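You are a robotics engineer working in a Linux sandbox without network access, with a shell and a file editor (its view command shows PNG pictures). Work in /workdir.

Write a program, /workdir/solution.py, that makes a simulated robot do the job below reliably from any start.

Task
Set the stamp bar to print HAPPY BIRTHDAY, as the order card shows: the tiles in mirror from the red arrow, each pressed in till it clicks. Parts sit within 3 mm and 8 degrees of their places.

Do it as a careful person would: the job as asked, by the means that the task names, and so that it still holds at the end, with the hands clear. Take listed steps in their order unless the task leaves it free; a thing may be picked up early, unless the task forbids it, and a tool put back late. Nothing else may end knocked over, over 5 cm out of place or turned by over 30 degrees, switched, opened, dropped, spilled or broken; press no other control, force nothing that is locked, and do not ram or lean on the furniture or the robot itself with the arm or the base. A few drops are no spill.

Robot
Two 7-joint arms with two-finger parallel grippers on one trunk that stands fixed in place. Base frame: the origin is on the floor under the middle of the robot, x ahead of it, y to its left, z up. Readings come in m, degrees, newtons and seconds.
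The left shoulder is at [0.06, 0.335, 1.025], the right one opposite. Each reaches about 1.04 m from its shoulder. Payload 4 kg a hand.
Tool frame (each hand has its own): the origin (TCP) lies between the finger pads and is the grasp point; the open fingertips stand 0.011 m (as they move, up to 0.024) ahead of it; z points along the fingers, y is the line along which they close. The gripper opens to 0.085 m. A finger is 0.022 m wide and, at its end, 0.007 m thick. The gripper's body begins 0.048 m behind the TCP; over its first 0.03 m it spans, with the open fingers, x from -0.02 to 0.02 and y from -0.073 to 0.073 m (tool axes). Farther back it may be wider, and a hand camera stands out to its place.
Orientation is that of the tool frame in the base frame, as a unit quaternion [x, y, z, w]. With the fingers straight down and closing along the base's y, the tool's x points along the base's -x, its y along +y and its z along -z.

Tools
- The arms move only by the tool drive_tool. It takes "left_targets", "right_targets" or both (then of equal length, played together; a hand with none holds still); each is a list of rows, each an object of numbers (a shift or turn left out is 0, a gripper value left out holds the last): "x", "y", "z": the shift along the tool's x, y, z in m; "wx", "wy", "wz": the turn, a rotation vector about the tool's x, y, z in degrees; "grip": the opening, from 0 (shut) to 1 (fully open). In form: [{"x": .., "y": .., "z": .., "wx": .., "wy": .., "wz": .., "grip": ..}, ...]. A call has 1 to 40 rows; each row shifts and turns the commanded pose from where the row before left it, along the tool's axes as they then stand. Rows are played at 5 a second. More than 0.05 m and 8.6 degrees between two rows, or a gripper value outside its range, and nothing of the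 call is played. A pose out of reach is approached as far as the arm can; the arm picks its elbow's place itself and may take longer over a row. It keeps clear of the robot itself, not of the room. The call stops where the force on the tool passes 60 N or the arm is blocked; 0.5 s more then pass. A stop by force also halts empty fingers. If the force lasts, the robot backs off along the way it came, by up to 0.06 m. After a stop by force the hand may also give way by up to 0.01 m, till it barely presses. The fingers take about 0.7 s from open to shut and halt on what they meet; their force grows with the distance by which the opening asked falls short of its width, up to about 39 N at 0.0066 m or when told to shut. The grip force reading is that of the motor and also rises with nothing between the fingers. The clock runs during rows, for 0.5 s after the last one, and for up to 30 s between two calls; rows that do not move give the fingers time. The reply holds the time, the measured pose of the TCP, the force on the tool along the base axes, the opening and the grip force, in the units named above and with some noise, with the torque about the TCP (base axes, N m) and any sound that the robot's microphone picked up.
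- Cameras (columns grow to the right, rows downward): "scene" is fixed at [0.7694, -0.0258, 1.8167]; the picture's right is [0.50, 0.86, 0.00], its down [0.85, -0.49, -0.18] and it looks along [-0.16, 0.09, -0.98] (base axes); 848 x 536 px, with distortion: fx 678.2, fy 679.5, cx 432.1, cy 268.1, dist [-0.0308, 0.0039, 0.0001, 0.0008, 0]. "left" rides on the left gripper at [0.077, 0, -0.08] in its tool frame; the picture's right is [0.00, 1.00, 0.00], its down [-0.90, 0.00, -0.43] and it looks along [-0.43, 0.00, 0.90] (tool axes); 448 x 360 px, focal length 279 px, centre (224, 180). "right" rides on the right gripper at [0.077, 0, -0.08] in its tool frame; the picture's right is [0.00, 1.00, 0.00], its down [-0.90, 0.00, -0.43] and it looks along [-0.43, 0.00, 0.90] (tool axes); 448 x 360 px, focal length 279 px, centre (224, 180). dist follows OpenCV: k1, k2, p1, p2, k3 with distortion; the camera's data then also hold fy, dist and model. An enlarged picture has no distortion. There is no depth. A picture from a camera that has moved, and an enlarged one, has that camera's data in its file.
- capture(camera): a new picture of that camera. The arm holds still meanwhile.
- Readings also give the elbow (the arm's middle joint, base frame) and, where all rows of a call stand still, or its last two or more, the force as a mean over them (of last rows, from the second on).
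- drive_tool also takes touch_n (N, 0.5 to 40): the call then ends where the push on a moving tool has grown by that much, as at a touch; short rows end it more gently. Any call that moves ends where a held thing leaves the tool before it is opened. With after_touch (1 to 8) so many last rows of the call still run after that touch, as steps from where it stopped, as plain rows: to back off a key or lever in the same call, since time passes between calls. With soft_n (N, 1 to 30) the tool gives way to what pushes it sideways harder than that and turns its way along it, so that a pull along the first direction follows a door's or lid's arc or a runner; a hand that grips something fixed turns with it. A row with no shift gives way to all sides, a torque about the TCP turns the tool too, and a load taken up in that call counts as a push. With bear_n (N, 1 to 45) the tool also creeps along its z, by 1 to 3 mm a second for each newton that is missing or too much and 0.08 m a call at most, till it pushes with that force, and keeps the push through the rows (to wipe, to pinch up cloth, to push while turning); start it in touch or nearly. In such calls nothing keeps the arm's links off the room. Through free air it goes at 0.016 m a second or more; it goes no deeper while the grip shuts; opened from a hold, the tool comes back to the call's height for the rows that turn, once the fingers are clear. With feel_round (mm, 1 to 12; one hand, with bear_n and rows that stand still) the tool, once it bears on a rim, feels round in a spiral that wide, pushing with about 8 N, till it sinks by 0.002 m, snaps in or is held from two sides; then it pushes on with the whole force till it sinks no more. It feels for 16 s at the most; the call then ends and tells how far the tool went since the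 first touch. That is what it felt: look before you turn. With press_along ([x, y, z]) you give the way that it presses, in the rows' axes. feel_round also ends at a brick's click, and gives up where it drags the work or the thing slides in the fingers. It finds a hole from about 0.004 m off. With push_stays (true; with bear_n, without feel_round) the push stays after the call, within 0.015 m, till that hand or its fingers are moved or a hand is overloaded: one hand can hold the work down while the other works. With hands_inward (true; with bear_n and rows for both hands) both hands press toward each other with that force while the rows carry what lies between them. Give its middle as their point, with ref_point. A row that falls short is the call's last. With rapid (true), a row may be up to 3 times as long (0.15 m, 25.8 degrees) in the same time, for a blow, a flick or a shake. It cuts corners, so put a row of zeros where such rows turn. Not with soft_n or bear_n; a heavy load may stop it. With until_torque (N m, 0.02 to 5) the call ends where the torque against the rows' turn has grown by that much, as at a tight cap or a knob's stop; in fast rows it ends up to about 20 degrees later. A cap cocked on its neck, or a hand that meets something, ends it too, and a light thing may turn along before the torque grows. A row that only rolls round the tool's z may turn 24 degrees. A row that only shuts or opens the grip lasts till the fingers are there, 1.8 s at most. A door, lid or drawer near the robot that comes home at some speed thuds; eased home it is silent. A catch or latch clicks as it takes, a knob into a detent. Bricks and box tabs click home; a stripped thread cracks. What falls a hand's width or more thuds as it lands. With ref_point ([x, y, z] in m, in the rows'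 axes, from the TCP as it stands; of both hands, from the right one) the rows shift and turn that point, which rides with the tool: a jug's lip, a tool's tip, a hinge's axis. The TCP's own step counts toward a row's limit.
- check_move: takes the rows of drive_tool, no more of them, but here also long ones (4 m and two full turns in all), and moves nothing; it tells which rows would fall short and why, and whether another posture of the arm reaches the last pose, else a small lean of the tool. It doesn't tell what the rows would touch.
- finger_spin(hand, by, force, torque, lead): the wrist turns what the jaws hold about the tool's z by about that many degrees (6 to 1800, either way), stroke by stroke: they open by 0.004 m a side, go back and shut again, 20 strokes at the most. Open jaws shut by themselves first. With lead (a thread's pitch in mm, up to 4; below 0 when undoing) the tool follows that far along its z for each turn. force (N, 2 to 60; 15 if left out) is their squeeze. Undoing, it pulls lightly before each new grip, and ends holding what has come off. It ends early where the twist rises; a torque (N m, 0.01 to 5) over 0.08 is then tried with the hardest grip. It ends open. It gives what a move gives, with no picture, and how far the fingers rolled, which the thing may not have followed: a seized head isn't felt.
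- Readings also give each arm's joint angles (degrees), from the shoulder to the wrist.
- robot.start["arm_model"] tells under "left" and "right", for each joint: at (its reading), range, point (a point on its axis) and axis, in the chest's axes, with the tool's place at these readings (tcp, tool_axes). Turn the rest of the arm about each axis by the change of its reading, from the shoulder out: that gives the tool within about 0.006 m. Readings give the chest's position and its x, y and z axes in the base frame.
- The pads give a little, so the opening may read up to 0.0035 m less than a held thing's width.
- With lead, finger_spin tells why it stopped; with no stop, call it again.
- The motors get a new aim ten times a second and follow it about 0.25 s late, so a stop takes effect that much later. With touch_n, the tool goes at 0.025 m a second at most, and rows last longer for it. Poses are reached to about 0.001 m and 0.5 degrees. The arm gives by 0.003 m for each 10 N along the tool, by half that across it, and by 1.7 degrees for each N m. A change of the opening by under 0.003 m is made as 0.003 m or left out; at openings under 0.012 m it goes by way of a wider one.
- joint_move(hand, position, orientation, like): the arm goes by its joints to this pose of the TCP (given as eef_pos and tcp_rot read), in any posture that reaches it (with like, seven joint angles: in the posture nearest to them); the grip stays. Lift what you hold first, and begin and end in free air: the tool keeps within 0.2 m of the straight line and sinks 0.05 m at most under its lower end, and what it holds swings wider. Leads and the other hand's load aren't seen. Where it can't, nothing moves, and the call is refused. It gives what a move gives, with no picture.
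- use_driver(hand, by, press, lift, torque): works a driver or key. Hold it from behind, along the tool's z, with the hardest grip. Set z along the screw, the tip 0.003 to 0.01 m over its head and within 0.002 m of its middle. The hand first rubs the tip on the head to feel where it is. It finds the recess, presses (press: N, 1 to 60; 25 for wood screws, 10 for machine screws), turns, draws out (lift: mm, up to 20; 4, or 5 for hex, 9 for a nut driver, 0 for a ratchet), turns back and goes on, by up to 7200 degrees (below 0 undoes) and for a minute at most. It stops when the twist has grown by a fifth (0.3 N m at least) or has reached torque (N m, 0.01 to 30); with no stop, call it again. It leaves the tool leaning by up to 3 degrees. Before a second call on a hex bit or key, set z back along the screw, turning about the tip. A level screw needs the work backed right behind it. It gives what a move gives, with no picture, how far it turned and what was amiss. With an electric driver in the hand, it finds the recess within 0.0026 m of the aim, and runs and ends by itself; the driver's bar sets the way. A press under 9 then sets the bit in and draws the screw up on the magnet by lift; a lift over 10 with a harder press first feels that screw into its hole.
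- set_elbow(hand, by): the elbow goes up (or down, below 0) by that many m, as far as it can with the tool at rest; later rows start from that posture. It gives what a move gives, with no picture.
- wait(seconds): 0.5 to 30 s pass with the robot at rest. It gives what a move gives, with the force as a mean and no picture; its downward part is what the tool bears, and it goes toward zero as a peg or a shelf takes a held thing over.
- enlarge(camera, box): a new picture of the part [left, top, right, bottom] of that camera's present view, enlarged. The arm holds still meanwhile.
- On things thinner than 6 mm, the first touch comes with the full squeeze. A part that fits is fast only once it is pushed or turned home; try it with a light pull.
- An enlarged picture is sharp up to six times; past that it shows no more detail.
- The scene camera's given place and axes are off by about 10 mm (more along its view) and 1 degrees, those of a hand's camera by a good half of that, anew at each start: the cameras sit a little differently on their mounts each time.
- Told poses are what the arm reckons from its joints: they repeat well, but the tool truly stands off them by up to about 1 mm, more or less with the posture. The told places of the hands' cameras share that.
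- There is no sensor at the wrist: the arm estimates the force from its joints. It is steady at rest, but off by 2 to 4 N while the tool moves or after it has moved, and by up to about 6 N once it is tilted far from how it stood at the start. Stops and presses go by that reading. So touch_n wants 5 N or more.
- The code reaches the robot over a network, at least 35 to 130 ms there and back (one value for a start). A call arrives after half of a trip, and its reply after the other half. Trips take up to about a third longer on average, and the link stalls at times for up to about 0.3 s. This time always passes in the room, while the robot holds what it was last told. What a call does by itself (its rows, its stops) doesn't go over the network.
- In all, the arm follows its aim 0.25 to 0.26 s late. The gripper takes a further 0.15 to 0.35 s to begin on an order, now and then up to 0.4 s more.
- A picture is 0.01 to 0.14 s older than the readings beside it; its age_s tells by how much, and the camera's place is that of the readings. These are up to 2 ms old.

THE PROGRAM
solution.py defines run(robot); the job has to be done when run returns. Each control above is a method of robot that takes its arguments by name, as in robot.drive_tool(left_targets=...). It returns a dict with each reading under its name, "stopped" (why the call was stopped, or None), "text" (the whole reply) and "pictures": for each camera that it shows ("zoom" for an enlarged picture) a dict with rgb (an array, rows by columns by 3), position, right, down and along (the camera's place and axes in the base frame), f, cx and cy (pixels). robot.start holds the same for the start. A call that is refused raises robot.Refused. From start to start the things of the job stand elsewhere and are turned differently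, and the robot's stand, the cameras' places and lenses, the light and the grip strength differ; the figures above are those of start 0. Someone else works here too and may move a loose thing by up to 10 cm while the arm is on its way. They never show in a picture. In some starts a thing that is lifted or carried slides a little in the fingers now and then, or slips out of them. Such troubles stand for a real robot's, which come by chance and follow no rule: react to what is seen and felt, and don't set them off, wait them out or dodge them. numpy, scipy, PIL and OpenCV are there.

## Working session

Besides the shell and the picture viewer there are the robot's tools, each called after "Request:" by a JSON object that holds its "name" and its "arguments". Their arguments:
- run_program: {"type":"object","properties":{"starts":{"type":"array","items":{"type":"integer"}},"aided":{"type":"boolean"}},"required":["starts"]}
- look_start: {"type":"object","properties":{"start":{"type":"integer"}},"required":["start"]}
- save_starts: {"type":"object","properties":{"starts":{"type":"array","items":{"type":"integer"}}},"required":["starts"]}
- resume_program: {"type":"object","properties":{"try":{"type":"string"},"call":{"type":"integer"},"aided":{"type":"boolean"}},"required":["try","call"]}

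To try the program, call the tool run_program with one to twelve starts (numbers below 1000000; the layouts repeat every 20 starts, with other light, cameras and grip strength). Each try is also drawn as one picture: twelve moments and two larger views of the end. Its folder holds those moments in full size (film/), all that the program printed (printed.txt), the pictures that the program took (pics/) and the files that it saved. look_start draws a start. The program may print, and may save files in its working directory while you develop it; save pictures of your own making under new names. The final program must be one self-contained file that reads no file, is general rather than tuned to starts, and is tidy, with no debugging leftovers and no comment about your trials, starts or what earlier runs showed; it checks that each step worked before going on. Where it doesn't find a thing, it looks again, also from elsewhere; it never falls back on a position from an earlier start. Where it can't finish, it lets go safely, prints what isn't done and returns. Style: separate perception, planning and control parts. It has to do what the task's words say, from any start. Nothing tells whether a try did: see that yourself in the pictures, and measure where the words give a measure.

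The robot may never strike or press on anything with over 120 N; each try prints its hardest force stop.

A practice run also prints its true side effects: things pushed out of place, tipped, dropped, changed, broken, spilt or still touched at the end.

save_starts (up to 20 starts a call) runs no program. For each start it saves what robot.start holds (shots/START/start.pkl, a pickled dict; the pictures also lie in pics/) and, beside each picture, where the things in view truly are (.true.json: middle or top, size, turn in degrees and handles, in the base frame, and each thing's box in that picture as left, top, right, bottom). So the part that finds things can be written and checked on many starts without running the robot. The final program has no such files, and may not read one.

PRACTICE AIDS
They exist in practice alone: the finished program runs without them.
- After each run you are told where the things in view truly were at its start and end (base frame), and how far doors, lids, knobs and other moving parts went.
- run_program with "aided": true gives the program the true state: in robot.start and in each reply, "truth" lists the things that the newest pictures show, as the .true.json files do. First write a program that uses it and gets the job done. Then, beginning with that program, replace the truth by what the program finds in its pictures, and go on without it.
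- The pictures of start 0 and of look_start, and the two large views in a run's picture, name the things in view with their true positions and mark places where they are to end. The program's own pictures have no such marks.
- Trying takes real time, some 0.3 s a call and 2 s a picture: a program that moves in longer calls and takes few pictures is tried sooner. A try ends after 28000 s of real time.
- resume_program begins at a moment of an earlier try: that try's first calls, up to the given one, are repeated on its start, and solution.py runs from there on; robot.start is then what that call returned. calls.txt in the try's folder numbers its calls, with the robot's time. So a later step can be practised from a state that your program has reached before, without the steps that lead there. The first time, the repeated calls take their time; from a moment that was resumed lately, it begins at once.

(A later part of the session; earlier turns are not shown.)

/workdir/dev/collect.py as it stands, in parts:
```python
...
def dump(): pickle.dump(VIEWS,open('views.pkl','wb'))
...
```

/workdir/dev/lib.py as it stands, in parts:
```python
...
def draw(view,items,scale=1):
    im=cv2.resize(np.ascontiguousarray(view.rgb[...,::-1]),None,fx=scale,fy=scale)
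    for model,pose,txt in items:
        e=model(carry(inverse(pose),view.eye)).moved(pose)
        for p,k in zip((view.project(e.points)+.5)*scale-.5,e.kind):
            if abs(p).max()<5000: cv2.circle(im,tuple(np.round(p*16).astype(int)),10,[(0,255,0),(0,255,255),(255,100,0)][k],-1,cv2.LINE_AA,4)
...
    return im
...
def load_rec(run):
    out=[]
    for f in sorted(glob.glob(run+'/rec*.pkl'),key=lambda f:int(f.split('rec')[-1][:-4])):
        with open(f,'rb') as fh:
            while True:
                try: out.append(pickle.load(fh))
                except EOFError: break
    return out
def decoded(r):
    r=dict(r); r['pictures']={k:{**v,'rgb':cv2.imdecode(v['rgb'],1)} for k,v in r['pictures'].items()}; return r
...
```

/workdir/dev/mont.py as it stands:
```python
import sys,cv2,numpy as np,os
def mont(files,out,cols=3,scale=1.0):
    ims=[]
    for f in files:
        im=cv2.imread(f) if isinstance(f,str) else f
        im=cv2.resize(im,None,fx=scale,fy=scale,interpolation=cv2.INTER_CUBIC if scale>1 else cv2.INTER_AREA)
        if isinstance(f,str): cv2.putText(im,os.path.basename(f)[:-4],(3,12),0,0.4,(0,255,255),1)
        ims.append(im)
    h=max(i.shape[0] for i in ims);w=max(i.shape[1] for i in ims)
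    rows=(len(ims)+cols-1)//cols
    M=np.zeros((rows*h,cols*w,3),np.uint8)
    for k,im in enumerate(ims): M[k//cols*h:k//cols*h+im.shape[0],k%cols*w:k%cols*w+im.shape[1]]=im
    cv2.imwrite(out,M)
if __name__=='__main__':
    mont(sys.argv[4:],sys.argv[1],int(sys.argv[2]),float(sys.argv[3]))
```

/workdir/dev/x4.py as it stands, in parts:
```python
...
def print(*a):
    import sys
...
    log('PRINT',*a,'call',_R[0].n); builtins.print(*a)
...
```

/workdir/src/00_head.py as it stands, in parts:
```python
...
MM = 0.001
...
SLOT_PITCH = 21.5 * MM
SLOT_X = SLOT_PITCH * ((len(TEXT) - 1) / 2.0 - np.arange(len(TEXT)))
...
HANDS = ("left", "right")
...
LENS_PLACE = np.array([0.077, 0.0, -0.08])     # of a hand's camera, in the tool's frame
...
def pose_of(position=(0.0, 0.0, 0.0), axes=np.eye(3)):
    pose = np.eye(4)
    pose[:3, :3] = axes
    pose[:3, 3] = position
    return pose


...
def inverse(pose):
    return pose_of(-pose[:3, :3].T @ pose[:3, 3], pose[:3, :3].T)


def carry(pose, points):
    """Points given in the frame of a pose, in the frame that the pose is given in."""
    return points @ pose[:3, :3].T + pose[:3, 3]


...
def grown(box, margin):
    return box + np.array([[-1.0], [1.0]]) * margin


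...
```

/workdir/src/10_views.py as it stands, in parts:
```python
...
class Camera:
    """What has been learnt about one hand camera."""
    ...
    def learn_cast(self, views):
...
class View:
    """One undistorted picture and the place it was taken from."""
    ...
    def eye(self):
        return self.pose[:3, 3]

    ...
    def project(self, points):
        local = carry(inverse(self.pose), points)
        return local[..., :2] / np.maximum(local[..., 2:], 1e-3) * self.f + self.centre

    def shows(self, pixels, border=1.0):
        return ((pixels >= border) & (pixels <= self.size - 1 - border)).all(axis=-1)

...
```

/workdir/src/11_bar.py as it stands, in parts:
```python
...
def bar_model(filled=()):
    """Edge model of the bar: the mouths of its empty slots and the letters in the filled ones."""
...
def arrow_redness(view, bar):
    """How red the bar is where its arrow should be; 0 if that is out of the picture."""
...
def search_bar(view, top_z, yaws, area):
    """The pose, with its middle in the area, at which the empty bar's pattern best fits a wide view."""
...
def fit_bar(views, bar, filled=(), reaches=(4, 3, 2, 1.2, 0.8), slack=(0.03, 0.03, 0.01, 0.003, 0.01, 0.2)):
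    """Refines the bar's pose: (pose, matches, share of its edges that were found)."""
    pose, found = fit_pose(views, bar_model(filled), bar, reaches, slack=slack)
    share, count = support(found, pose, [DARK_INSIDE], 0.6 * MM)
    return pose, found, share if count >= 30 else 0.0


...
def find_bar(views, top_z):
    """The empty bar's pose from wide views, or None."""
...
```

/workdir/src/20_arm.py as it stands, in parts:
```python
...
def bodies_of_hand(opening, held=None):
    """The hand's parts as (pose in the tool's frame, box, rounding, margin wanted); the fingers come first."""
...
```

```bash
cd /workdir; cat src/41_setter.py; cat dev/rec.py dev/x4.py dev/sum.sh dev/lib.py
```

```text
# =============================================================================
# The job: setting the tiles
# =============================================================================

OVER_SLOT = 0.024                              # from here a tile's foot clears the tiles already set
THROUGH_MOUTH = 4.2 * MM                       # a tile that is lower than this over its seat has entered the slot
PROUD = 1.2 * MM                               # one that is higher than this has not clicked
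AIMS = np.array([0.0, -1.2, 1.2, 0.0, -2.4, 2.4]) * MM      # along the bar, for one try after another
TRIES_PER_SLOT, ROUNDS = 7, 4


class Setter:
    """Takes each tile to its slot and presses it home."""

    def __init__(self, robot):
        self.table = Table()
        self.arms = Arms(robot, self.table)
        self.scout = Scout(self.arms, self.table)
        self.tile = self.held = None           # the tile in the busy hand, and how it is held
        self.barred = []                       # (side, tool pose) where a hand has failed
        self.lost_at = []                      # places where a tile went missing and has not turned up

    # ---- the whole line

    def set_line(self):
        self.scout.survey()
        for round_ in range(ROUNDS):
            for slot in range(len(TEXT)):
                self.fill(slot, looks=18 if round_ == 0 else 36)
            self.attempt("reading the line over", self.check_line)
            self.table.phantoms.clear()
            if not self.missing():
                return

    def missing(self):
        return [slot for slot in range(len(TEXT)) if slot not in self.table.filled]

    def fill(self, slot, looks):
        """Works on one slot until it is filled or there is nothing more to try; looks limits a search."""
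        for _ in range(TRIES_PER_SLOT):
            name = f"slot {slot + 1} ({TEXT[slot]})"
            if slot in self.table.filled or self.attempt(name, self.advance, slot, looks) is False:
                return

    def attempt(self, name, step, *arguments):
        """The result of a step; if it fails, None, once things are in order again."""
        try:
            return step(*arguments)
        except Exception as trouble:
            print(f"{name}: {trouble}")
            if step != self.recover:
                self.attempt("putting things in order", self.recover, getattr(trouble, "place", None))
        return None

    def check_line(self):
        """Reads the set line over; a slot whose tile is missing or stands proud is to be done again."""
        for slot, height in self.scout.proofread().items():
            if height is None or height > PROUD:
                print(f"slot {slot + 1} ({TEXT[slot]}) does not look right")
                self.table.filled.discard(slot)
                self.table.note_tile(Tile(self.table.seat(slot), TEXT[slot], 1.2))

    def advance(self, slot, looks):
        """Brings a tile for the slot one step on; False if there is none to go for."""
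        table, letter = self.table, TEXT[slot]
        if self.held is not None:
            raise Trouble("a tile is still in hand")

        def candidates():
            return [tile for tile in table.tiles if tile.letter == letter] or table.doubtful_tiles()

        if not candidates() and not self.scout.search(candidates, self.lost_at[::-1], looks + 4 * len(self.lost_at)):
            return False
        plans = [(plan, tile) for tile in candidates() if (plan := self.plan(tile, slot))]
        if not plans:
            return False
        plan, tile = min(plans, key=lambda entry: entry[0].cost - 100.0 * table.sits_in(entry[1], slot))
        with self.barring(plan.side, tile.pose @ plan.grasp.tool):
            tile = self.scout.examine(self.arms.use(plan.side), tile, plan.grasp)
        if table.sits_in(tile, slot):
            self.press_home(self.arms.busy, tile, slot)
        elif tile.letter in (letter, None) and (plan := self.plan(tile, slot, stay=1.5)):
            with self.barring(plan.side, tile.pose @ plan.grasp.tool):
                self.pick_up(self.arms.use(plan.side), tile, plan.grasp)
            self.deliver(self.arms.busy, plan.goal, slot if tile.letter else None)
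        return True

    def plan(self, tile, slot, stay=0.4):
        """stay is what it is worth to go on with the hand that is busy."""
        planner = Planner(self.table, tile, slot if tile.letter == TEXT[slot] else None, self.barred)
        return planner.plan({hand.side: (hand.pose, stay * (hand is not self.arms.busy)) for hand in self.arms.hands})

    @contextlib.contextmanager
    def barring(self, side, tool):
        """If the step fails, later plans keep away from that pose."""
        try:
            yield
        except Trouble:
            self.barred.append((side, tool))
            raise

    # ---- taking a tile

    def pick_up(self, hand, tile, grasp):
        tool = tile.pose @ grasp.tool
        distance, angle = gap_between(hand.pose, backed(tool, READY))
        if distance > 0.02 or angle > 15.0:
            self.arms.travel(hand, backed(tool, READY), grasp.opening, then=[tool])
            view = hand.zoom_on(tile.middle, 0.085)
            seen = settle_tile([view], tile.pose, tile.letter, slack=(0.5 * MM,) * 3 + (0.01,) * 3)
            if seen is None or np.linalg.norm(seen.middle - tile.middle) > 4 * MM:
                self.table.forget(tile)
                raise Trouble("the tile is not where it was", tile.middle)
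            tile.pose, tool = seen.pose, shifted(tool, seen.middle - tile.middle)
        hand.move(backed(tool, 0.6 * READY), opening=grasp.opening)
        touched = hand.feel_toward(tool, 10.0)
        self.table.forget(tile)
        arrived = gap_between(hand.pose, tool)[0] < (3 * MM if touched else 5 * MM)
        if arrived:
            hand.grip(0.0)
        least = grasp.width - 2.5 * MM if grasp.square else TILE_BODY[1, 0]
        if not arrived or not least < hand.opening < grasp.width + 2.5 * MM:
            what = f"shut to {hand.opening / MM:.1f} mm" if arrived else "met something on their way down"
            hand.let_go(max(grasp.opening, hand.opening + 4 * MM * arrived))
            raise Trouble(f"the fingers {what}", tile.middle)
        tool = inverse(tile.pose) @ hand.pose
        self.tile, self.held = tile, replace(grasp, tool=centred(tool) if grasp.square else tool)
        hand.follow(list(approach(hand.pose)[3:]))
        self.check_hold(hand)

    def check_hold(self, hand):
        if hand.opening < TILE_BODY[1, 0]:
            raise Trouble("the tile has left the fingers")

    def look_in_hand(self, hand):
        """Corrects how the tile is held by a look at it; tells whether it has slid much."""
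        self.check_hold(hand)
        if not self.held.square:
            return False
        view = hand.zoom_on(carry(hand.pose @ inverse(self.held.tool), TILE_MIDDLE), 0.06)
        seen = grasp_seen(view, hand.pose, self.held.tool, self.tile.letter)
        if seen is None:
            return False
        distance, angle = gap_between(inverse(seen), inverse(self.held.tool))
        self.held = replace(self.held, tool=seen)
        return distance > 1.5 * MM or angle > 5.0

    def look_at_slot(self, hand, slot, confirm):
        view = hand.zoom_on(carry(self.table.seat(slot), -SEATED_Z * Z) + 0.02 * hand.pose[:3, 0], 0.13)
        view.hide_tile(hand.pose @ inverse(self.held.tool))
        return self.scout.follow_bar(view, confirm)

    # ---- putting it in its place

    def deliver(self, hand, goal, slot):
        """Takes the held tile to the goal, or to the best one that is left if that will not do."""
        bar_is_sure = False
        for _ in range(7):
            if goal is None:
                plan = Planner(self.table, self.tile, slot, self.barred).plan_held(hand.side, self.held)
                if plan is None:
                    break
                goal = plan.goal
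            if self.hover_over(hand, goal):
                if goal.slot is None:
                    return self.put_down(hand, goal)
                if not self.look_at_slot(hand, goal.slot, confirm=not bar_is_sure):
                    self.scout.find_bar_again(hand, self.held)
                    bar_is_sure = True
                elif self.seat(hand, goal):
                    return
            goal = None
        raise Trouble("there is no place for the tile in hand")

    def hover_over(self, hand, goal):
        """Carries the tile to just over the goal; tells whether it got there, held as before."""
        tool = goal.place(self.table) @ self.held.tool
        try:
            self.arms.travel(hand, hovering(tool, goal.slot is not None), held=self.held, then=[tool])
        except Trouble:
            self.check_hold(hand)
            self.barred.append((hand.side, tool))
            return False
        return not self.look_in_hand(hand)

    def seat(self, hand, goal):
        """Works the tile into its slot, presses it and lets go; False if it has slid in the fingers first."""
        table, slot, heard = self.table, goal.slot, hand.clicks
        for aim in AIMS:
            hand.move(shifted(goal.place(table) @ self.held.tool, OVER_SLOT * Z))
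            if self.look_in_hand(hand):
                return False
            self.look_at_slot(hand, slot, confirm=False)
            tool = shifted(goal.place(table) @ self.held.tool, aim * table.bar[:3, 0])
            hand.follow(wriggle(tool), touch_n=13.0)
            self.check_hold(hand)
            if hand.clicks == heard and hand.pose[2, 3] - tool[2, 3] < THROUGH_MOUTH:
                hand.press()
            if hand.clicks > heard or hand.pose[2, 3] - tool[2, 3] < 3.0 * MM:
                break
            hand.follow([shifted(hand.pose, 0.016 * Z)])
        else:
            self.barred.append((hand.side, tool))
            raise Trouble("the tile does not go into its slot")
        tile = self.release(hand)
        if hand.clicks > heard:
            table.filled.add(slot)
            self.scout.follow_bar(hand.zoom_on(tile.middle + 0.015 * hand.pose[:3, 0], 0.10))
        else:
            table.note_tile(tile)
        return True

    def put_down(self, hand, goal):
        tool = goal.pose @ self.held.tool
        hand.move(shifted(tool, 0.01 * Z))
        hand.feel_toward(shifted(tool, -2 * MM * Z), 6.0)
        self.check_hold(hand)
        if hand.pose[2, 3] - tool[2, 3] > 6 * MM:
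            self.barred.append((hand.side, tool))
            hand.follow([shifted(hand.pose, HOVER * Z)])
            raise Trouble("the spot for the tile is not free")
        self.table.note_tile(self.release(hand))

    def release(self, hand):
        """Lets go of the held tile and backs off; returns the tile as it was left."""
        tile = Tile(hand.pose @ inverse(self.held.tool), self.tile.letter, self.tile.quality, checked=True)
        opening, self.tile, self.held = self.held.opening, None, None
        hand.let_go(opening)
        return tile

    def press_home(self, hand, tile, slot):
        """Presses a tile that stands in its slot with the shut fingers."""
        table, obstacles = self.table, Obstacles(self.table, without=tile, with_bar=False)
        tools = [table.seat(slot) @ pose_of((FINGERTIP + 4 * MM) * Z, fingers_down(yaw)) for yaw in range(0, 360, 90)]
        tool = min(tools, key=lambda tool: effort(hand.side, tool) + gap_between(tool, hand.pose)[1] / 300.0
                   + crowding(hand.side, [tool], 0.0, obstacles))
        self.arms.travel(hand, backed(tool, 0.015), opening=0.0, then=[tool])
        hand.feel_toward(backed(tool, -5 * MM), 6.0)
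        clicked = hand.press()
        hand.move(backed(tool, 0.02), opening=0.0)
        hand.grip(0.04)
        height = height_in_slot(hand.zoom_on(tile.middle, 0.085), table.seat(slot), TEXT[slot])
        if not clicked and (height is None or height > 1.5 * PROUD):
            raise Trouble("the tile does not click")
        table.forget(tile)
        table.filled.add(slot)

    # ---- when something has gone wrong

    def recover(self, place):
        """Leaves the hand empty and finds out how things lie now."""
        hand = self.arms.busy
        if self.held is not None:
            place = self.empty_hand(hand)
        if place is not None:
            count = len(self.table.tiles)
            if not self.scout.search(lambda: len(self.table.tiles) > count, [place], 2):
                self.lost_at.append(place)

    def empty_hand(self, hand):
        """Sets the held tile down; returns where to look for it if it may not be where it was meant to go."""
        if hand.opening > TILE_BODY[1, 0]:
            try:
                return self.deliver(hand, None, None)
            except Trouble as trouble:
                print(f"setting the tile aside: {trouble}")
        if hand.opening > TILE_BODY[1, 0]:
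            hand.feel_toward(shifted(hand.pose, (self.table.z + 0.02 - hand.pose[2, 3]) * Z), 6.0)
        return self.release(hand).middle

    def stand_clear(self):
        if self.held is not None:
            self.empty_hand(self.arms.busy)
        self.arms.rest()


def run(robot):
    setter = Setter(robot)
    for step in (setter.set_line, setter.stand_clear):
        try:
            step()
        except Exception as trouble:
            print(f"Gave up: {trouble}")
    missing = ", ".join(f"{TEXT[slot]} in slot {slot + 1}" for slot in setter.missing())
    print(f"Not done: {missing}" if missing else "The bar is set: every tile has been pressed home.")
# ---- dev recorder
import pickle, time, builtins, traceback
_T=[0.0]
def log(*a):
    with open('log.txt','a') as f: builtins.print(f'[{_T[0]:.0f}]',*a,file=f)
np.set_printoptions(precision=4,suppress=True,linewidth=170)
class Rec:
    def __init__(s,robot):
        s._r=robot; s.start=robot.start; s.Refused=robot.Refused; s.n=0; s.truth=robot.start.get('truth')
        s._save('start',{},robot.start)
    def _save(s,name,kw,r):
        r=dict(r); r['pictures']={k:{**v,'rgb':cv2.imencode('.png',np.asarray(v['rgb']))[1]} for k,v in (r.get('pictures') or {}).items() if k!='scene'}
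        with open(f'rec{s.n//150}.pkl','ab') as f: pickle.dump((name,kw,r),f)
    def __getattr__(s,name):
        def call(**kw):
            r=getattr(s._r,name)(**kw); s.n+=1; s._save(name,kw,r); _T[0]=r.get('t',_T[0])
            if name=='drive_tool':
                extra=[l[:150] for l in r['text'].split('\n') if not l.startswith(('left_','right_','chest','t:','truth','left joints','right joints'))]
                extra=[l.split(':')[0]+' touch' if 'changed by as much' in l else l for l in extra]
                if extra: log('  #',s.n,kw.get('touch_n',''),extra)
            if name=='check_move' and 'fall short' in r['text']: log('  #',s.n,r['text'][:200])
            return r
        return call
# ---- dev tracing
def _yaw(p): return round(float(np.degrees(np.arctan2(p[1,0],p[0,0]))))
def _t(t): return f'{t.letter}:{t.quality:.2f}{t.middle.round(3)}y{_yaw(t.pose)}t{t.tilt:.0f}' if t else None
def _g(g):
    p=inverse(g.tool); return f'{(p[:3,3]*1000).round(1)} p{np.degrees(np.arctan2(p[0,2],-p[2,2])):.0f} w{g.width*1000:.0f}'
def _wrap(cls,name,before=None,after=None):
    f=getattr(cls,name) if cls else globals()[name]
    def g(*a,**k):
        if before: before(*a,**k)
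        c=time.process_time(); r=f(*a,**k)
        if after: after(r,time.process_time()-c,*a,**k)
        return r
    setattr(cls,name,g) if cls else globals().__setitem__(name,g)
_R=[None]; _t0=time.time()
def _dump(s,name):
    T=s.table; pickle.dump(dict(bar=T.bar,z=T.z,cloud=T.cloud,filled=set(T.filled),tiles=[(x.pose,x.letter,x.quality) for x in T.tiles],cams=[(h.camera.mount,h.camera.cast) for h in s.arms.hands],n=_R[0].n),open(name,'wb'))
def _surveyed(r,c,s):
    _dump(s,'state.pkl'); log('SURVEY call',_R[0].n,'real',round(time.time()-_t0),'cpu',round(c),'bar',s.table.bar[:3,3],_yaw(s.table.bar),len(s.table.tiles),' '.join(map(_t,s.table.tiles)))
    for h in s.arms.hands: log(' mount',(h.camera.mount[:3,3]*1000).round(1),np.degrees(rotation_vector(h.camera.mount[:3,:3])).round(2),h.camera.cast)
_wrap(Scout,'survey',after=_surveyed)
_wrap(Scout,'calibrate',after=lambda r,c,s,h,v:log(' calibrated',h.name,s.table.bar[:3,3],np.degrees(s.table.bar[:2,2]).round(2)))
_wrap(Setter,'advance',before=lambda s,slot,looks:log('ADVANCE',slot,TEXT[slot],'call',_R[0].n))
_wrap(Setter,'plan',after=lambda p,c,s,t,slot,**k:log(' plan',_t(t),p and f'side {p.side:.0f} cost {p.cost:.1f} {"slot" if p.goal.slot is not None else "PARK "+str(p.goal.pose[:2,3].round(3))} {_g(p.grasp) if p.grasp.square else "ROUGH"} tilt {tilt_of(t.pose@p.grasp.tool):.0f}/{tilt_of(p.goal.place(s.table)@p.grasp.tool):.0f}',f'cpu {c:.1f}'))
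_wrap(Scout,'examine',after=lambda r,c,*a:log(' examined',_t(r),'call',_R[0].n))
_wrap(Setter,'pick_up',after=lambda r,c,s,h,*a:log(' picked',_g(s.held),h.opening))
_wrap(None,'grasp_seen',after=lambda r,c,*a:log('  in hand',_R[0].n,'NOT SEEN' if r is None else _g(Grasp(r,0))))
_B=[None]
_wrap(Scout,'follow_bar',before=lambda s,*a,**k:_B.__setitem__(0,s.table.bar),after=lambda r,c,s,*a,**k:log('  bar',_R[0].n,((inverse(_B[0])@s.table.bar)[:3,3]*1000).round(1) if r else 'NOT SEEN'))
_S=[None]
def _height(h): 
    s=_S[0]
    return s.held and min(((inverse(s.table.seat(k))@h.pose@inverse(s.held.tool))[:3,3]*1000 for k in range(14)),key=np.linalg.norm).round(1)
_wrap(Hand,'follow',after=lambda r,c,h,path,*a,**k:k.get('touch_n',0)>=13 and log('  wriggle' if k['touch_n']==13 else '  press',_R[0].n,_height(h),'clicks',h.clicks))
_wrap(Setter,'put_down',after=lambda r,c,s,h,g:log(' put down',_t(s.table.tiles[-1])))
_wrap(Setter,'press_home',before=lambda *a:log(' PRESS HOME'))
_wrap(Scout,'find_bar_again',before=lambda *a:log(' FIND BAR AGAIN'))
_wrap(Scout,'look_over',after=lambda r,c,s,place,yaws,*a:log(' looked over',np.round(place,3),yaws,'call',_R[0].n,''.join(t.letter or '?' for t in s.table.tiles)))
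_wrap(Scout,'proofread',after=lambda r,c,s:log('PROOF',_R[0].n,{k:v if v is None else round(float(v)*1000,1) for k,v in r.items()}))
_wrap(Setter,'__init__',after=lambda r,c,s,robot:_S.__setitem__(0,s))
_wrap(Setter,'recover',before=lambda s,place:_dump(s,f'state{_R[0].n}.pkl'))
def print(*a):
    import sys
    e=sys.exc_info()[1]
    if e is not None and not isinstance(e,Trouble): log('EXC',traceback.format_exc())
    log('PRINT',*a,'call',_R[0].n); builtins.print(*a)
_run=run
def run(robot):
    _R[0]=Rec(robot)
    try: _run(_R[0])
    except Exception: log(traceback.format_exc()); raise
    finally: log('END real',round(time.time()-_t0),'cpu',round(time.process_time()))
#!/bin/bash
# sum.sh run...: the notable lines of runs
for r in "$@"; do echo "== $r: advances $(grep -c ADVANCE $r/log.txt) parks $(grep -c 'put down' $r/log.txt) wriggles $(grep -c wriggle $r/log.txt) looks $(grep -c 'looked over' $r/log.txt)"; grep -E 'PRINT|END|PRESS HOME|FIND|NOT SEEN|ROUGH|EXC|Error|stopped (in|after) row [0-9]+ \([a-z ]*\): ' $r/log.txt | grep -v 'The bar is set' | cut -c1-${W:-130} | head -${N:-14}; done
import glob,sys,pickle,time,os
sys.path.insert(0,'/workdir/dev')
from mont import mont
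for f in sorted(glob.glob('/workdir/src/*.py')): exec(compile(open(f).read(),f,'exec'))
np.set_printoptions(precision=4,suppress=True,linewidth=170)
def load_survey(path):
    d=pickle.load(open(path,'rb')); cams={h:Camera() for h in HANDS}; V=[]
    for w in d['views']:
        w['rgb']=cv2.imdecode(w['png'],1); v=View(w,cams[w['hand']]); v.tag=w['tag']; v.hand=w['hand']; v.truth=w.get('truth'); V.append(v)
    for h in HANDS: cams[h].learn_cast([v for v in V if v.hand==h and v.tag=='ref'])
    return d,cams,V
def draw(view,items,scale=1):
    im=cv2.resize(np.ascontiguousarray(view.rgb[...,::-1]),None,fx=scale,fy=scale)
    for model,pose,txt in items:
        e=model(carry(inverse(pose),view.eye)).moved(pose)
        for p,k in zip((view.project(e.points)+.5)*scale-.5,e.kind):
            if abs(p).max()<5000: cv2.circle(im,tuple(np.round(p*16).astype(int)),10,[(0,255,0),(0,255,255),(255,100,0)][k],-1,cv2.LINE_AA,4)
        if txt: cv2.putText(im,txt,tuple(int(x) for x in np.clip(view.project(pose[:3,3])*scale+[-50,-60],14,[300*scale,350*scale])),0,.6,(255,255,0),2)
    return im
def yaw_of(p): return np.degrees(np.arctan2(p[1,0],p[0,0]))
def load_rec(run):
    out=[]
    for f in sorted(glob.glob(run+'/rec*.pkl'),key=lambda f:int(f.split('rec')[-1][:-4])):
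        with open(f,'rb') as fh:
            while True:
                try: out.append(pickle.load(fh))
                except EOFError: break
    return out
def decoded(r):
    r=dict(r); r['pictures']={k:{**v,'rgb':cv2.imdecode(v['rgb'],1)} for k,v in r['pictures'].items()}; return r
class Done(BaseException): pass
class Replay:
    class Refused(Exception): pass
    def __init__(s,run,stop=10**9): s.rec=load_rec(run); s.start=decoded(s.rec[0][2]); s.n=0; s.stop=stop
    def __getattr__(s,name):
        def call(**kw):
            if s.n+1>=min(len(s.rec),s.stop+1): raise Done('end')
            if s.rec[s.n+1][0]!=name: raise Done(f'diverged at {s.n+1}: {name} vs {s.rec[s.n+1][0]}')
            s.n+=1; return decoded(s.rec[s.n][2])
        return call
def views_of(run,cams=None):
    """{call number: View}; fresh cameras unless given"""
    cams=cams or {h:Camera() for h in HANDS}; V={}
    for n,(name,kw,r) in enumerate(load_rec(run)):
        if name=='enlarge':
            v=View(decoded(r)['pictures']['zoom'],cams[kw['camera']]); v.hand=kw['camera']; v.n=n; v.truth=r.get('truth'); v.wide=v.f<300; V[n]=v
    return cams,V
def map_of(T,lo=(.44,-.42),hi=(.88,.58),px=1700,zmax=.03,marks=()):
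    im=np.zeros((int((hi[0]-lo[0])*px),int((hi[1]-lo[1])*px),3),np.uint8)
    uv=lambda p:(int((hi[1]-p[1])*px),int((hi[0]-p[0])*px))
    P=T.cloud[T.cloud[:,2]>T.z+.004]; P=P[np.argsort(P[:,2])]
    col=cv2.applyColorMap(np.clip((P[:,2]-T.z)/zmax*255,0,255).astype(np.uint8)[:,None],cv2.COLORMAP_JET)[:,0]
    for p,c in zip(P,col): cv2.circle(im,uv(p),1,tuple(int(x) for x in c),-1)
    for t in T.tiles+T.set_tiles():
        cv2.polylines(im,[cv2.convexHull(np.array([uv(p) for p in carry(t.pose,TILE_CORNERS)]))],True,(255,255,255),1); cv2.putText(im,t.letter or '?',tuple(np.array(uv(t.middle))+[-5,5]),0,.5,(255,255,255),1)
    cv2.polylines(im,[cv2.convexHull(np.array([uv(p) for p in carry(T.bar,corners(BAR_BOX))]))],True,(255,255,255),1)
    for m in marks: cv2.circle(im,uv(m),6,(255,0,255),1)
    return im
def inhand_cases():
    for f in sorted(glob.glob('/workdir/dev/inhand_*.pkl')):
        for d in pickle.load(open(f,'rb')):
            d['view']=View({**d['pic'],'rgb':cv2.imdecode(d['pic']['rgb'],1)},Camera(d['mount'],d['cast'])); d['view'].blockers=d['blockers']; d['tag']=d['run'][-6:]+f":{d['n']}"; yield d
def gtxt(tool):
    p=inverse(tool); return f'{(p[:3,3]*1000).round(1)} p{np.degrees(np.arctan2(p[0,2],-p[2,2])):.1f}'
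```

```bash
cd /workdir/dev; cat > t.py <<'E'
from lib import *
import lib
D={}
for run in sorted(glob.glob('/workdir/runs/01[01]_*')):
    rec=load_rec(run)[:110]; cams={h:Camera() for h in HANDS}; V=[]
    for n,(name,kw,r) in enumerate(rec):
        if name=='enlarge':
            p=decoded(r)['pictures']['zoom']
            if p['f']<300 and n<100: V.append((kw['camera'],n,p,r[kw['camera']+'_grip_width']))
    truth=[t for r in rec[:60] for t in (r[2].get('truth') or []) if t['name']=='stamp bar'][0]
    V=[v for k,v in enumerate(V) if (k<36 and k%6>=4) or k>=36]
    D[run[-11:]]=(V,truth)
pickle.dump(D,open('calib.pkl','wb'))
print(truth)
E
python t.py; ls -la calib.pkl
cat > t.py <<'E'
from lib import *
import lib
D=pickle.load(open('calib.pkl','rb'))
for run,(VV,truth) in D.items():
    cams={h:Camera() for h in HANDS}; V=[]
    for h,n,p,w in VV:
        v=View(p,cams[h]); v.hand=h; v.n=n; v.w=w; V.append(v)
    scan=V[:12]
    for h in HANDS: cams[h].learn_cast([v for v in scan if v.hand==h])
    bar=find_bar([v for v in scan if abs(v.eye[1])<.3],.779)
    print(run,((bar[:3,3]-truth['centre'])*1000).round(0))
    for v in V:
        if v.w<.08: continue
        yaws = np.degrees(np.arctan2(bar[1, 0], bar[0, 0])) + np.arange(-4.0, 5.0, 2.0)
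        rough=search_bar(v, bar[2, 3], yaws, bar[:2, 3] + [[-0.04], [0.04]])
        rough, _, _ = fit_bar([v], rough)
        fits = [fit_bar([v], rough @ pose_of(k * SLOT_PITCH * X), reaches=(2, 1.2, 0.8)) for k in range(-2, 3)]
        merits = np.array([(share - 0.5) * len(found[0].points) for _, found, share in fits])
        s,f=np.argsort(merits)[-2:]
        if fits[f][2]>.7 and merits[f]>merits[s]+5:
            off=(carry(inverse(bar),fits[f][0][:3,3])*1000)
            px=v.project(carry(fits[f][0],np.array([SLOT_X[0]+SLOT_PITCH,SLOT_X[-1]-SLOT_PITCH])[:,None]*X))
            print('   ',v.hand[0],v.n,off.round(0),f'{fits[f][2]:.2f}',merits.round(0),v.shows(px),f'{arrow_redness(v,fits[f][0]):.2f}') if merits[f]-merits[s]<25 or abs(off[0])>13 else None
E
time python t.py
```

```text
Traceback (most recent call last):
  File "/workdir/dev/t.py", line 9, in <module>
    if p['f']<300 and n<100: V.append((kw['camera'],n,p,r[kw['camera']+'_grip_width']))
                                                        ~^^^^^^^^^^^^^^^^^^^^^^^^^^^^
KeyError: 'left_grip_width'
ls: cannot access 'calib.pkl': No such file or directory
Traceback (most recent call last):
  File "/workdir/dev/t.py", line 3, in <module>
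    D=pickle.load(open('calib.pkl','rb'))
                  ~~~~^^^^^^^^^^^^^^^^^^
FileNotFoundError: [Errno 2] No such file or directory: 'calib.pkl'

real	0m0.658s
user	0m0.583s
sys	0m0.054s
```

```bash
cd /workdir/dev; cp t.py t2.py; cat > t.py <<'E'
from lib import *
import lib
D={}
for run in sorted(glob.glob('/workdir/runs/01[01]_*')):
    rec=load_rec(run)[:110]; V=[]; w={}
    for n,(name,kw,r) in enumerate(rec):
        for h in HANDS: w[h]=r.get(h+'_grip_width',w.get(h))
        if name=='enlarge':
            p=decoded(r)['pictures']['zoom']
            if p['f']<300 and n<100: V.append((kw['camera'],n,p,w[kw['camera']]))
    truth=[t for r in rec[:60] for t in (r[2].get('truth') or []) if t['name']=='stamp bar'][0]
    V=[v for k,v in enumerate(V) if (k<36 and k%6>=4) or k>=36]
    D[run[-11:]]=(V,truth)
pickle.dump(D,open('calib.pkl','wb'))
print(truth)
E
python t.py; ls -la calib.pkl; time python t2.py
```

```text
{'name': 'stamp bar', 'centre': [0.67, 0.083, 0.769], 'size': [0.345, 0.046, 0.019], 'yaw': -93.0, 'tilt': 0, 'foot_top_z': [0.76, 0.779]}
-rw-r--r-- 1 agent agent 120100815 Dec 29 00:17 calib.pkl
/010_start0 [ 2.  3. 12.]
    r 29 [2. 4. 7.] 0.99 [187. 206. 225. 205. 189.] [ True False] 0.24
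    r 38 [1. 5. 5.] 0.92 [149. 169. 189. 170. 161.] [ True False] 0.75
    l 55 [-2. -1. -0.] 0.99 [131. 146. 166. 146. 127.] [False  True] 0.00
    l 60 [ 1.  1. -2.] 0.99 [198. 229. 248. 228. 208.] [False  True] 0.00
    l 63 [ 6. -0. -1.] 1.00 [232. 252. 272. 248. 229.] [ True False] 0.00
    r 76 [0. 5. 4.] 0.99 [202. 241. 266. 246. 226.] [False  True] 0.00
    r 79 [-4. -3.  4.] 1.00 [228. 211. 192. 167. 148.] [ True False] 1.29
/010_start1 [-4.  5. 17.]
    l 10 [-2. -0. -5.] 0.98 [44. 64. 83. 64. 51.] [ True False] 0.13
    l 19 [-2. -1. -1.] 0.99 [ 74.  95. 114.  96.  83.] [ True False] 0.59
    r 29 [-7. -0. -6.] 0.99 [198. 237. 261. 242. 222.] [False  True] 0.00
    l 37 [43. -2.  1.] 0.75 [ 57.  92. 129. 127. 138.] [ True  True] 0.22
    l 55 [ 2.  0. -2.] 0.99 [ 66.  86. 105. 125. 105.] [ True False] 0.23
    r 56 [-10.  -2.  -5.] 0.99 [14. 18. 38. 18. -0.] [False  True] 0.00
    l 60 [-2. -2. -1.] 0.99 [206. 226. 246. 231. 208.] [ True False] 1.32
    l 63 [-6. -6. -1.] 0.99 [227. 247. 267. 247. 228.] [False  True] 0.00
    l 66 [-6.  1. -1.] 0.99 [162. 182. 202. 182. 162.] [False  True] 0.00
    r 76 [-6. -1. -8.] 1.00 [198. 238. 263. 243. 224.] [False  True] 0.00
    r 88 [-8. -6. -7.] 1.00 [188. 207. 227. 207. 188.] [False  True] 0.00
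/010_start3 [ 2.  4. 26.]
    l 10 [ 4.  2. -5.] 0.98 [-6.  0. 20. -8. -0.] [False  True] 0.00
    l 19 [ 3.  3. -2.] 0.98 [-9. -2. 18. -6. -0.] [False  True] 0.00
    r 29 [  5.  -1. -18.] 0.99 [218. 238. 258. 236. 199.] [ True False] 0.24
    l 55 [-4. -0.  3.] 0.99 [109. 129. 109.  90.  70.] [False  True] 0.00
    r 56 [ 14.  -1. -10.] 0.99 [-0. -0. 16. -0.  3.] [ True False] 0.73
    l 60 [ 3.  4. -2.] 0.99 [231. 251. 273. 239. 199.] [ True False] 0.36
    l 63 [ 9. -1. -3.] 0.99 [235. 254. 277. 249. 230.] [False False] 0.00
    l 66 [-4. -3. -2.] 0.99 [199. 218. 238. 220. 197.] [ True False] 1.04
/010_start6 [-2.  3. 26.]
    l 28 [  3.   7. -17.] 0.99 [197. 216. 236. 217. 197.] [False  True] 0.00
    r 56 [ 2. -4.  4.] 0.99 [ 91. 111. 131. 113.  96.] [ True False] 0.67
    l 60 [  1.   5. -18.] 1.00 [241. 260. 241. 221. 201.] [False  True] 0.00
    l 72 [  5.  -2. -12.] 0.74 [100. 103. 117. 100.  85.] [False  True] 0.00
    r 82 [ 1.  5. -2.] 0.99 [198. 218. 238. 220. 200.] [ True False] 0.60
    r 85 [-0.  1. -3.] 1.00 [231. 251. 267. 247. 227.] [False False] 0.00
    r 88 [ 7.  5. -3.] 1.00 [176. 194. 210. 190. 170.] [False  True] 0.00
011_start10 [ 7.  9. 18.]
    r 29 [ 13. -14.  -6.] 0.99 [236. 256. 275. 237. 198.] [ True False] 0.10
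    r 38 [ 15. -13.  -2.] 0.76 [108. 128. 147. 109.  73.] [ True False] 0.84
    l 46 [23.  2. -5.] 0.97 [60. 79. 86. 70. 51.] [False  True] 0.00
    r 47 [ 18. -13.  -3.] 0.98 [ -0.  -0. -14.  33.  53.] [ True False] 0.84
    l 55 [ 2.  1. -5.] 0.98 [ 84.  95. 115.  96.  77.] [False  True] 0.00
    r 56 [ 11. -16. -10.] 0.99 [20. 39. 59. 41. 38.] [ True False] 0.67
    l 60 [ 1.  1. -3.] 0.99 [200. 230. 246. 226. 206.] [False  True] 0.00
    l 63 [14.  1. -3.] 0.99 [232. 252. 277. 257. 237.] [False False] 0.00
    l 69 [ 11. -18.  -7.] 0.99 [211. 231. 251. 228. 199.] [ True False] 0.64
    l 72 [18. -9. -4.] 0.99 [201. 226. 239. 219. 199.] [False  True] 0.00
    r 82 [ 11. -11.  -4.] 0.99 [225. 245. 265. 239. 199.] [ True False] 0.82
    r 85 [11. -5. -3.] 0.99 [214. 235. 253. 234. 214.] [False  True] 0.00
    r 94 [ 7. -5. -3.] 0.99 [229. 249. 268. 239. 201.] [ True False] 0.68
/011_start2 [-3. -8. 13.]
    r 29 [-3.  4.  2.] 0.99 [236. 256. 276. 240. 208.] [ True False] 0.26
    l 55 [ 3. -0. -5.] 0.99 [ 68.  86. 106.  86.  66.] [False  True] 0.00
    r 56 [1. 5. 5.] 0.99 [20. 39. 59. 40. 36.] [ True False] 0.83
    l 60 [-0. -1. -1.] 1.00 [200. 230. 248. 228. 208.] [False  True] 0.00
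    l 63 [-10.  -6.  -2.] 1.00 [227. 246. 266. 240. 216.] [ True False] 0.83
    l 66 [-4. 11. -2.] 0.99 [192. 212. 232. 215. 196.] [ True False] 1.21
    l 72 [-17.   1.  -3.] 1.00 [205. 244. 278. 245. 215.] [ True  True] 1.39
    r 82 [-3.  3.  2.] 0.99 [207. 226. 246. 229. 200.] [ True False] 0.51
    r 85 [-8.  6.  1.] 1.00 [230. 250. 274. 254. 234.] [False False] 0.00
/011_start3 [ 2.  4. 26.]
    l 10 [ 3.  2. -3.] 0.98 [-6. -0. 20. -7. -0.] [False  True] 0.00
    l 19 [ 3.  2. -1.] 0.99 [-8. -2. 17. -6. -0.] [False  True] 0.00
    r 29 [  5.  -1. -18.] 0.99 [211. 231. 250. 232. 199.] [ True False] 0.24
    l 55 [-3. -1.  0.] 0.99 [ 93. 108. 128. 109.  89.] [False  True] 0.00
    r 56 [ 10.   2. -17.] 0.99 [-0. -4. 23. 11.  9.] [ True False] 0.77
    l 60 [ 3.  4. -2.] 0.99 [231. 251. 273. 239. 199.] [ True False] 0.41
    l 66 [-5. -4. -2.] 0.99 [197. 217. 236. 218. 196.] [ True False] 1.05
/011_start4 [ 2. -2. 20.]
    r 11 [-0. -0. -2.] 1.00 [111.  96.  85.  69.  56.] [ True False] 1.26
    l 19 [  1.   1. -11.] 1.00 [218. 222. 234. 214. 194.] [False  True] 0.00
    r 20 [-0.  0. -0.] 1.00 [231. 254. 278. 242. 205.] [ True  True] 0.94
    l 37 [-4.  2. -9.] 1.00 [ 63.  80. 100.  80.  60.] [False  True] 0.00
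    l 63 [ 71.  -1. -12.] 0.83 [101. 140. 141. 149. 167.] [False  True] 0.00
    l 66 [ -6.  -2. -12.] 0.89 [192. 200. 205. 220. 189.] [ True  True] 0.12
    l 69 [ -3.  -7. -13.] 1.00 [235. 255. 278. 241. 202.] [ True False] 0.63
    r 82 [-1. -3. -1.] 1.00 [234. 254. 275. 248. 229.] [ True False] 1.54
    r 85 [-0.  0. -0.] 1.00 [135. 153. 172. 152. 132.] [False  True] 0.00
/011_start5 [-4.  5. 23.]
    l 10 [-1.  3. -1.] 0.99 [ 22.  30.  50.  30. -10.] [False  True] 0.00
    r 11 [ 13.   1. -16.] 1.00 [-4. 24. 44. 28. 22.] [ True False] 1.00
    l 19 [0. 3. 0.] 0.99 [200. 236. 265. 246. 226.] [False  True] 0.00
    r 20 [ 11.   1. -16.] 1.00 [228. 248. 268. 240. 210.] [ True False] 0.36
    l 55 [-0. -0. -2.] 0.99 [66. 86. 66. 46. 27.] [False  True] 0.00
    r 56 [ 15.   6. -14.] 1.00 [40. 60. 80. 62. 43.] [ True False] 1.02
    l 60 [ 0.  3. -1.] 0.99 [200. 218. 238. 218. 198.] [False  True] 0.00
    l 63 [ 4.  8. -0.] 1.00 [228. 248. 267. 251. 231.] [False False] 0.00
    r 76 [ 51.   1. -17.] 0.83 [ 96. 111. 138. 116. 185.] [ True  True] 0.23
/011_start7 [ 4. -6. 24.]
    r 11 [ 2. -1. -1.] 0.99 [34. 54. 73. 55. 45.] [ True False] 0.73
    l 19 [ -7.  -7. -14.] 0.99 [203. 211. 231. 211. 192.] [False  True] 0.00
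    r 38 [ 0. -2.  2.] 0.89 [62. 74. 85. 75. 75.] [ True False] 0.74
    l 55 [ -8.  -5. -11.] 0.99 [10. 16. 25. 45. 25.] [False  True] 0.00
    r 56 [ 3. -4.  1.] 0.94 [68. 87. 96. 80. 66.] [ True False] -0.02
    l 60 [ -5.  -7. -16.] 0.99 [219. 238. 258. 239. 204.] [ True False] 0.47
    l 63 [-70.  -5.  -9.] 0.75 [107.  60.  21.   9.   0.] [ True False] 0.01
    r 79 [-1. -0. -1.] 0.99 [204. 223. 243. 225. 202.] [ True False] 0.46
    r 82 [-10.  -0.   1.] 0.99 [235. 255. 276. 248. 228.] [ True False] 1.30
/011_start8 [ 7. -7. 12.]
    r 11 [ 2. -1.  2.] 1.00 [ 87. 107. 127. 109.  89.] [ True False] 0.63
    l 19 [-4. -8. -5.] 1.00 [168. 184. 204. 184. 164.] [False  True] 0.00
    l 28 [-5. -6. -5.] 0.75 [ 81.  96. 116.  96.  76.] [False  True] 0.00
    r 38 [43.  1. -1.] 0.94 [ 72. 100. 125. 142. 154.] [False  True] 0.00
    r 56 [-40.   0.   2.] 0.90 [93. 73. 57. 38. 19.] [ True False] 0.00
    l 60 [-3. -7. -7.] 1.00 [201. 239. 263. 243. 224.] [False  True] 0.00
    l 63 [-6. -9. -6.] 1.00 [232. 252. 271. 242. 213.] [ True False] 1.10
    l 72 [-9. -6. -6.] 1.00 [207. 242. 263. 243. 223.] [False  True] 0.00
/011_start9 [-7.  1. 12.]
    r 29 [-5.  3.  4.] 1.00 [185. 205. 225. 207. 193.] [ True False] 0.50
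    r 38 [-5.  4.  4.] 1.00 [172. 192. 212. 195. 177.] [ True False] 0.88
    l 46 [-1.  1. -2.] 0.99 [129. 143. 163. 144. 124.] [False  True] 0.00
    l 55 [-2. -0. -3.] 0.99 [130. 148. 168. 149. 129.] [False  True] 0.00
    l 60 [ 0.  2. -2.] 1.00 [203. 228. 247. 227. 208.] [False  True] 0.00
    l 63 [-4.  5. -0.] 1.00 [227. 247. 267. 242. 222.] [ True False] 0.90
    r 79 [2. 2. 1.] 1.00 [177. 197. 217. 203. 183.] [ True False] 1.25
    r 82 [-2. 10.  2.] 1.00 [179. 197. 212. 192. 172.] [False  True] 0.00
real	1m57.374s
user	1m50.623s
sys	0m0.719s
```

```bash
cd /workdir/dev; cat > t.py <<'E'
from lib import *
import lib
D=pickle.load(open('calib.pkl','rb'))
LENS=pose_of(LENS_PLACE,np.array([[0,1,0],[-.9,0,-.43],[-.43,0,.9]]).T); LENS[:3,:3]=Rotation.from_matrix(LENS[:3,:3]).as_matrix()
bad={'/010_start1':[37],'/011_start4':[63],'/011_start5':[76],'/011_start7':[63],'/011_start8':[38,56]}
ims=[]
for run,ns in bad.items():
    VV,truth=D[run]
    cams={h:Camera() for h in HANDS}; V=[]
    for h,n,p,w in VV:
        v=View(p,cams[h]); v.hand=h; v.n=n; v.w=w; V.append(v)
        v.blockers=[(v.told@inverse(LENS), grown(box, r + 1.3 * MM)) for _, box, r, _ in bodies_of_hand(w)[:4]]
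    scan=V[:12]
    for h in HANDS: cams[h].learn_cast([v for v in scan if v.hand==h])
    bar=find_bar([v for v in scan if abs(v.eye[1])<.3],.779)
    for v in V:
        if v.n not in ns: continue
        yaws = np.degrees(np.arctan2(bar[1, 0], bar[0, 0])) + np.arange(-4.0, 5.0, 2.0)
        rough=search_bar(v, bar[2, 3], yaws, bar[:2, 3] + [[-0.04], [0.04]]); r0=rough
        rough, _, _ = fit_bar([v], rough)
        fits = [fit_bar([v], rough @ pose_of(k * SLOT_PITCH * X), reaches=(2, 1.2, 0.8)) for k in range(-2, 3)]
        merits = np.array([(share - 0.5) * len(found[0].points) for _, found, share in fits])
        s,f=np.argsort(merits)[-2:]
        print(run,v.n,(carry(inverse(bar),r0[:3,3])*1000).round(0),(carry(inverse(bar),fits[f][0][:3,3])*1000).round(0),merits.round(0),np.round([x[2] for x in fits],2))
        ims.append(draw(v,[(bar_model(),fits[f][0],'')]))
cv2.imwrite('m.png',np.vstack([np.hstack(ims[:3]),np.hstack(ims[3:])]))
E
python t.py
```

```text
/010_start1 37 [-0. -0.  0.] [ 0. -2.  1.] [139. 162. 189. 173. 168.] [0.9  0.95 0.99 0.91 0.86]
/011_start4 63 [30. -2. -0.] [  6.  -1. -12.] [171. 191. 174. 162. 162.] [1.   1.   0.91 0.86 0.86]
/011_start5 76 [-2.  0.  0.] [-2.  0. -0.] [214. 234. 254. 237. 202.] [1.   1.   1.   0.93 0.86]
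/011_start7 63 [-20.  -5.   0.] [-70.  -5.  -9.] [107.  60.  21.   9.   0.] [0.75 0.63 0.54 0.52 0.5 ]
/011_start8 38 [-0.  2.  0.] [43.  1. -1.] [117. 132. 145. 150. 154.] [0.81 0.85 0.88 0.9  0.94]
/011_start8 56 [ 2.  0. -0.] [-41.   0.   1.] [83. 83. 83. 83. 70.] [1.   1.   1.   1.   0.86]
```

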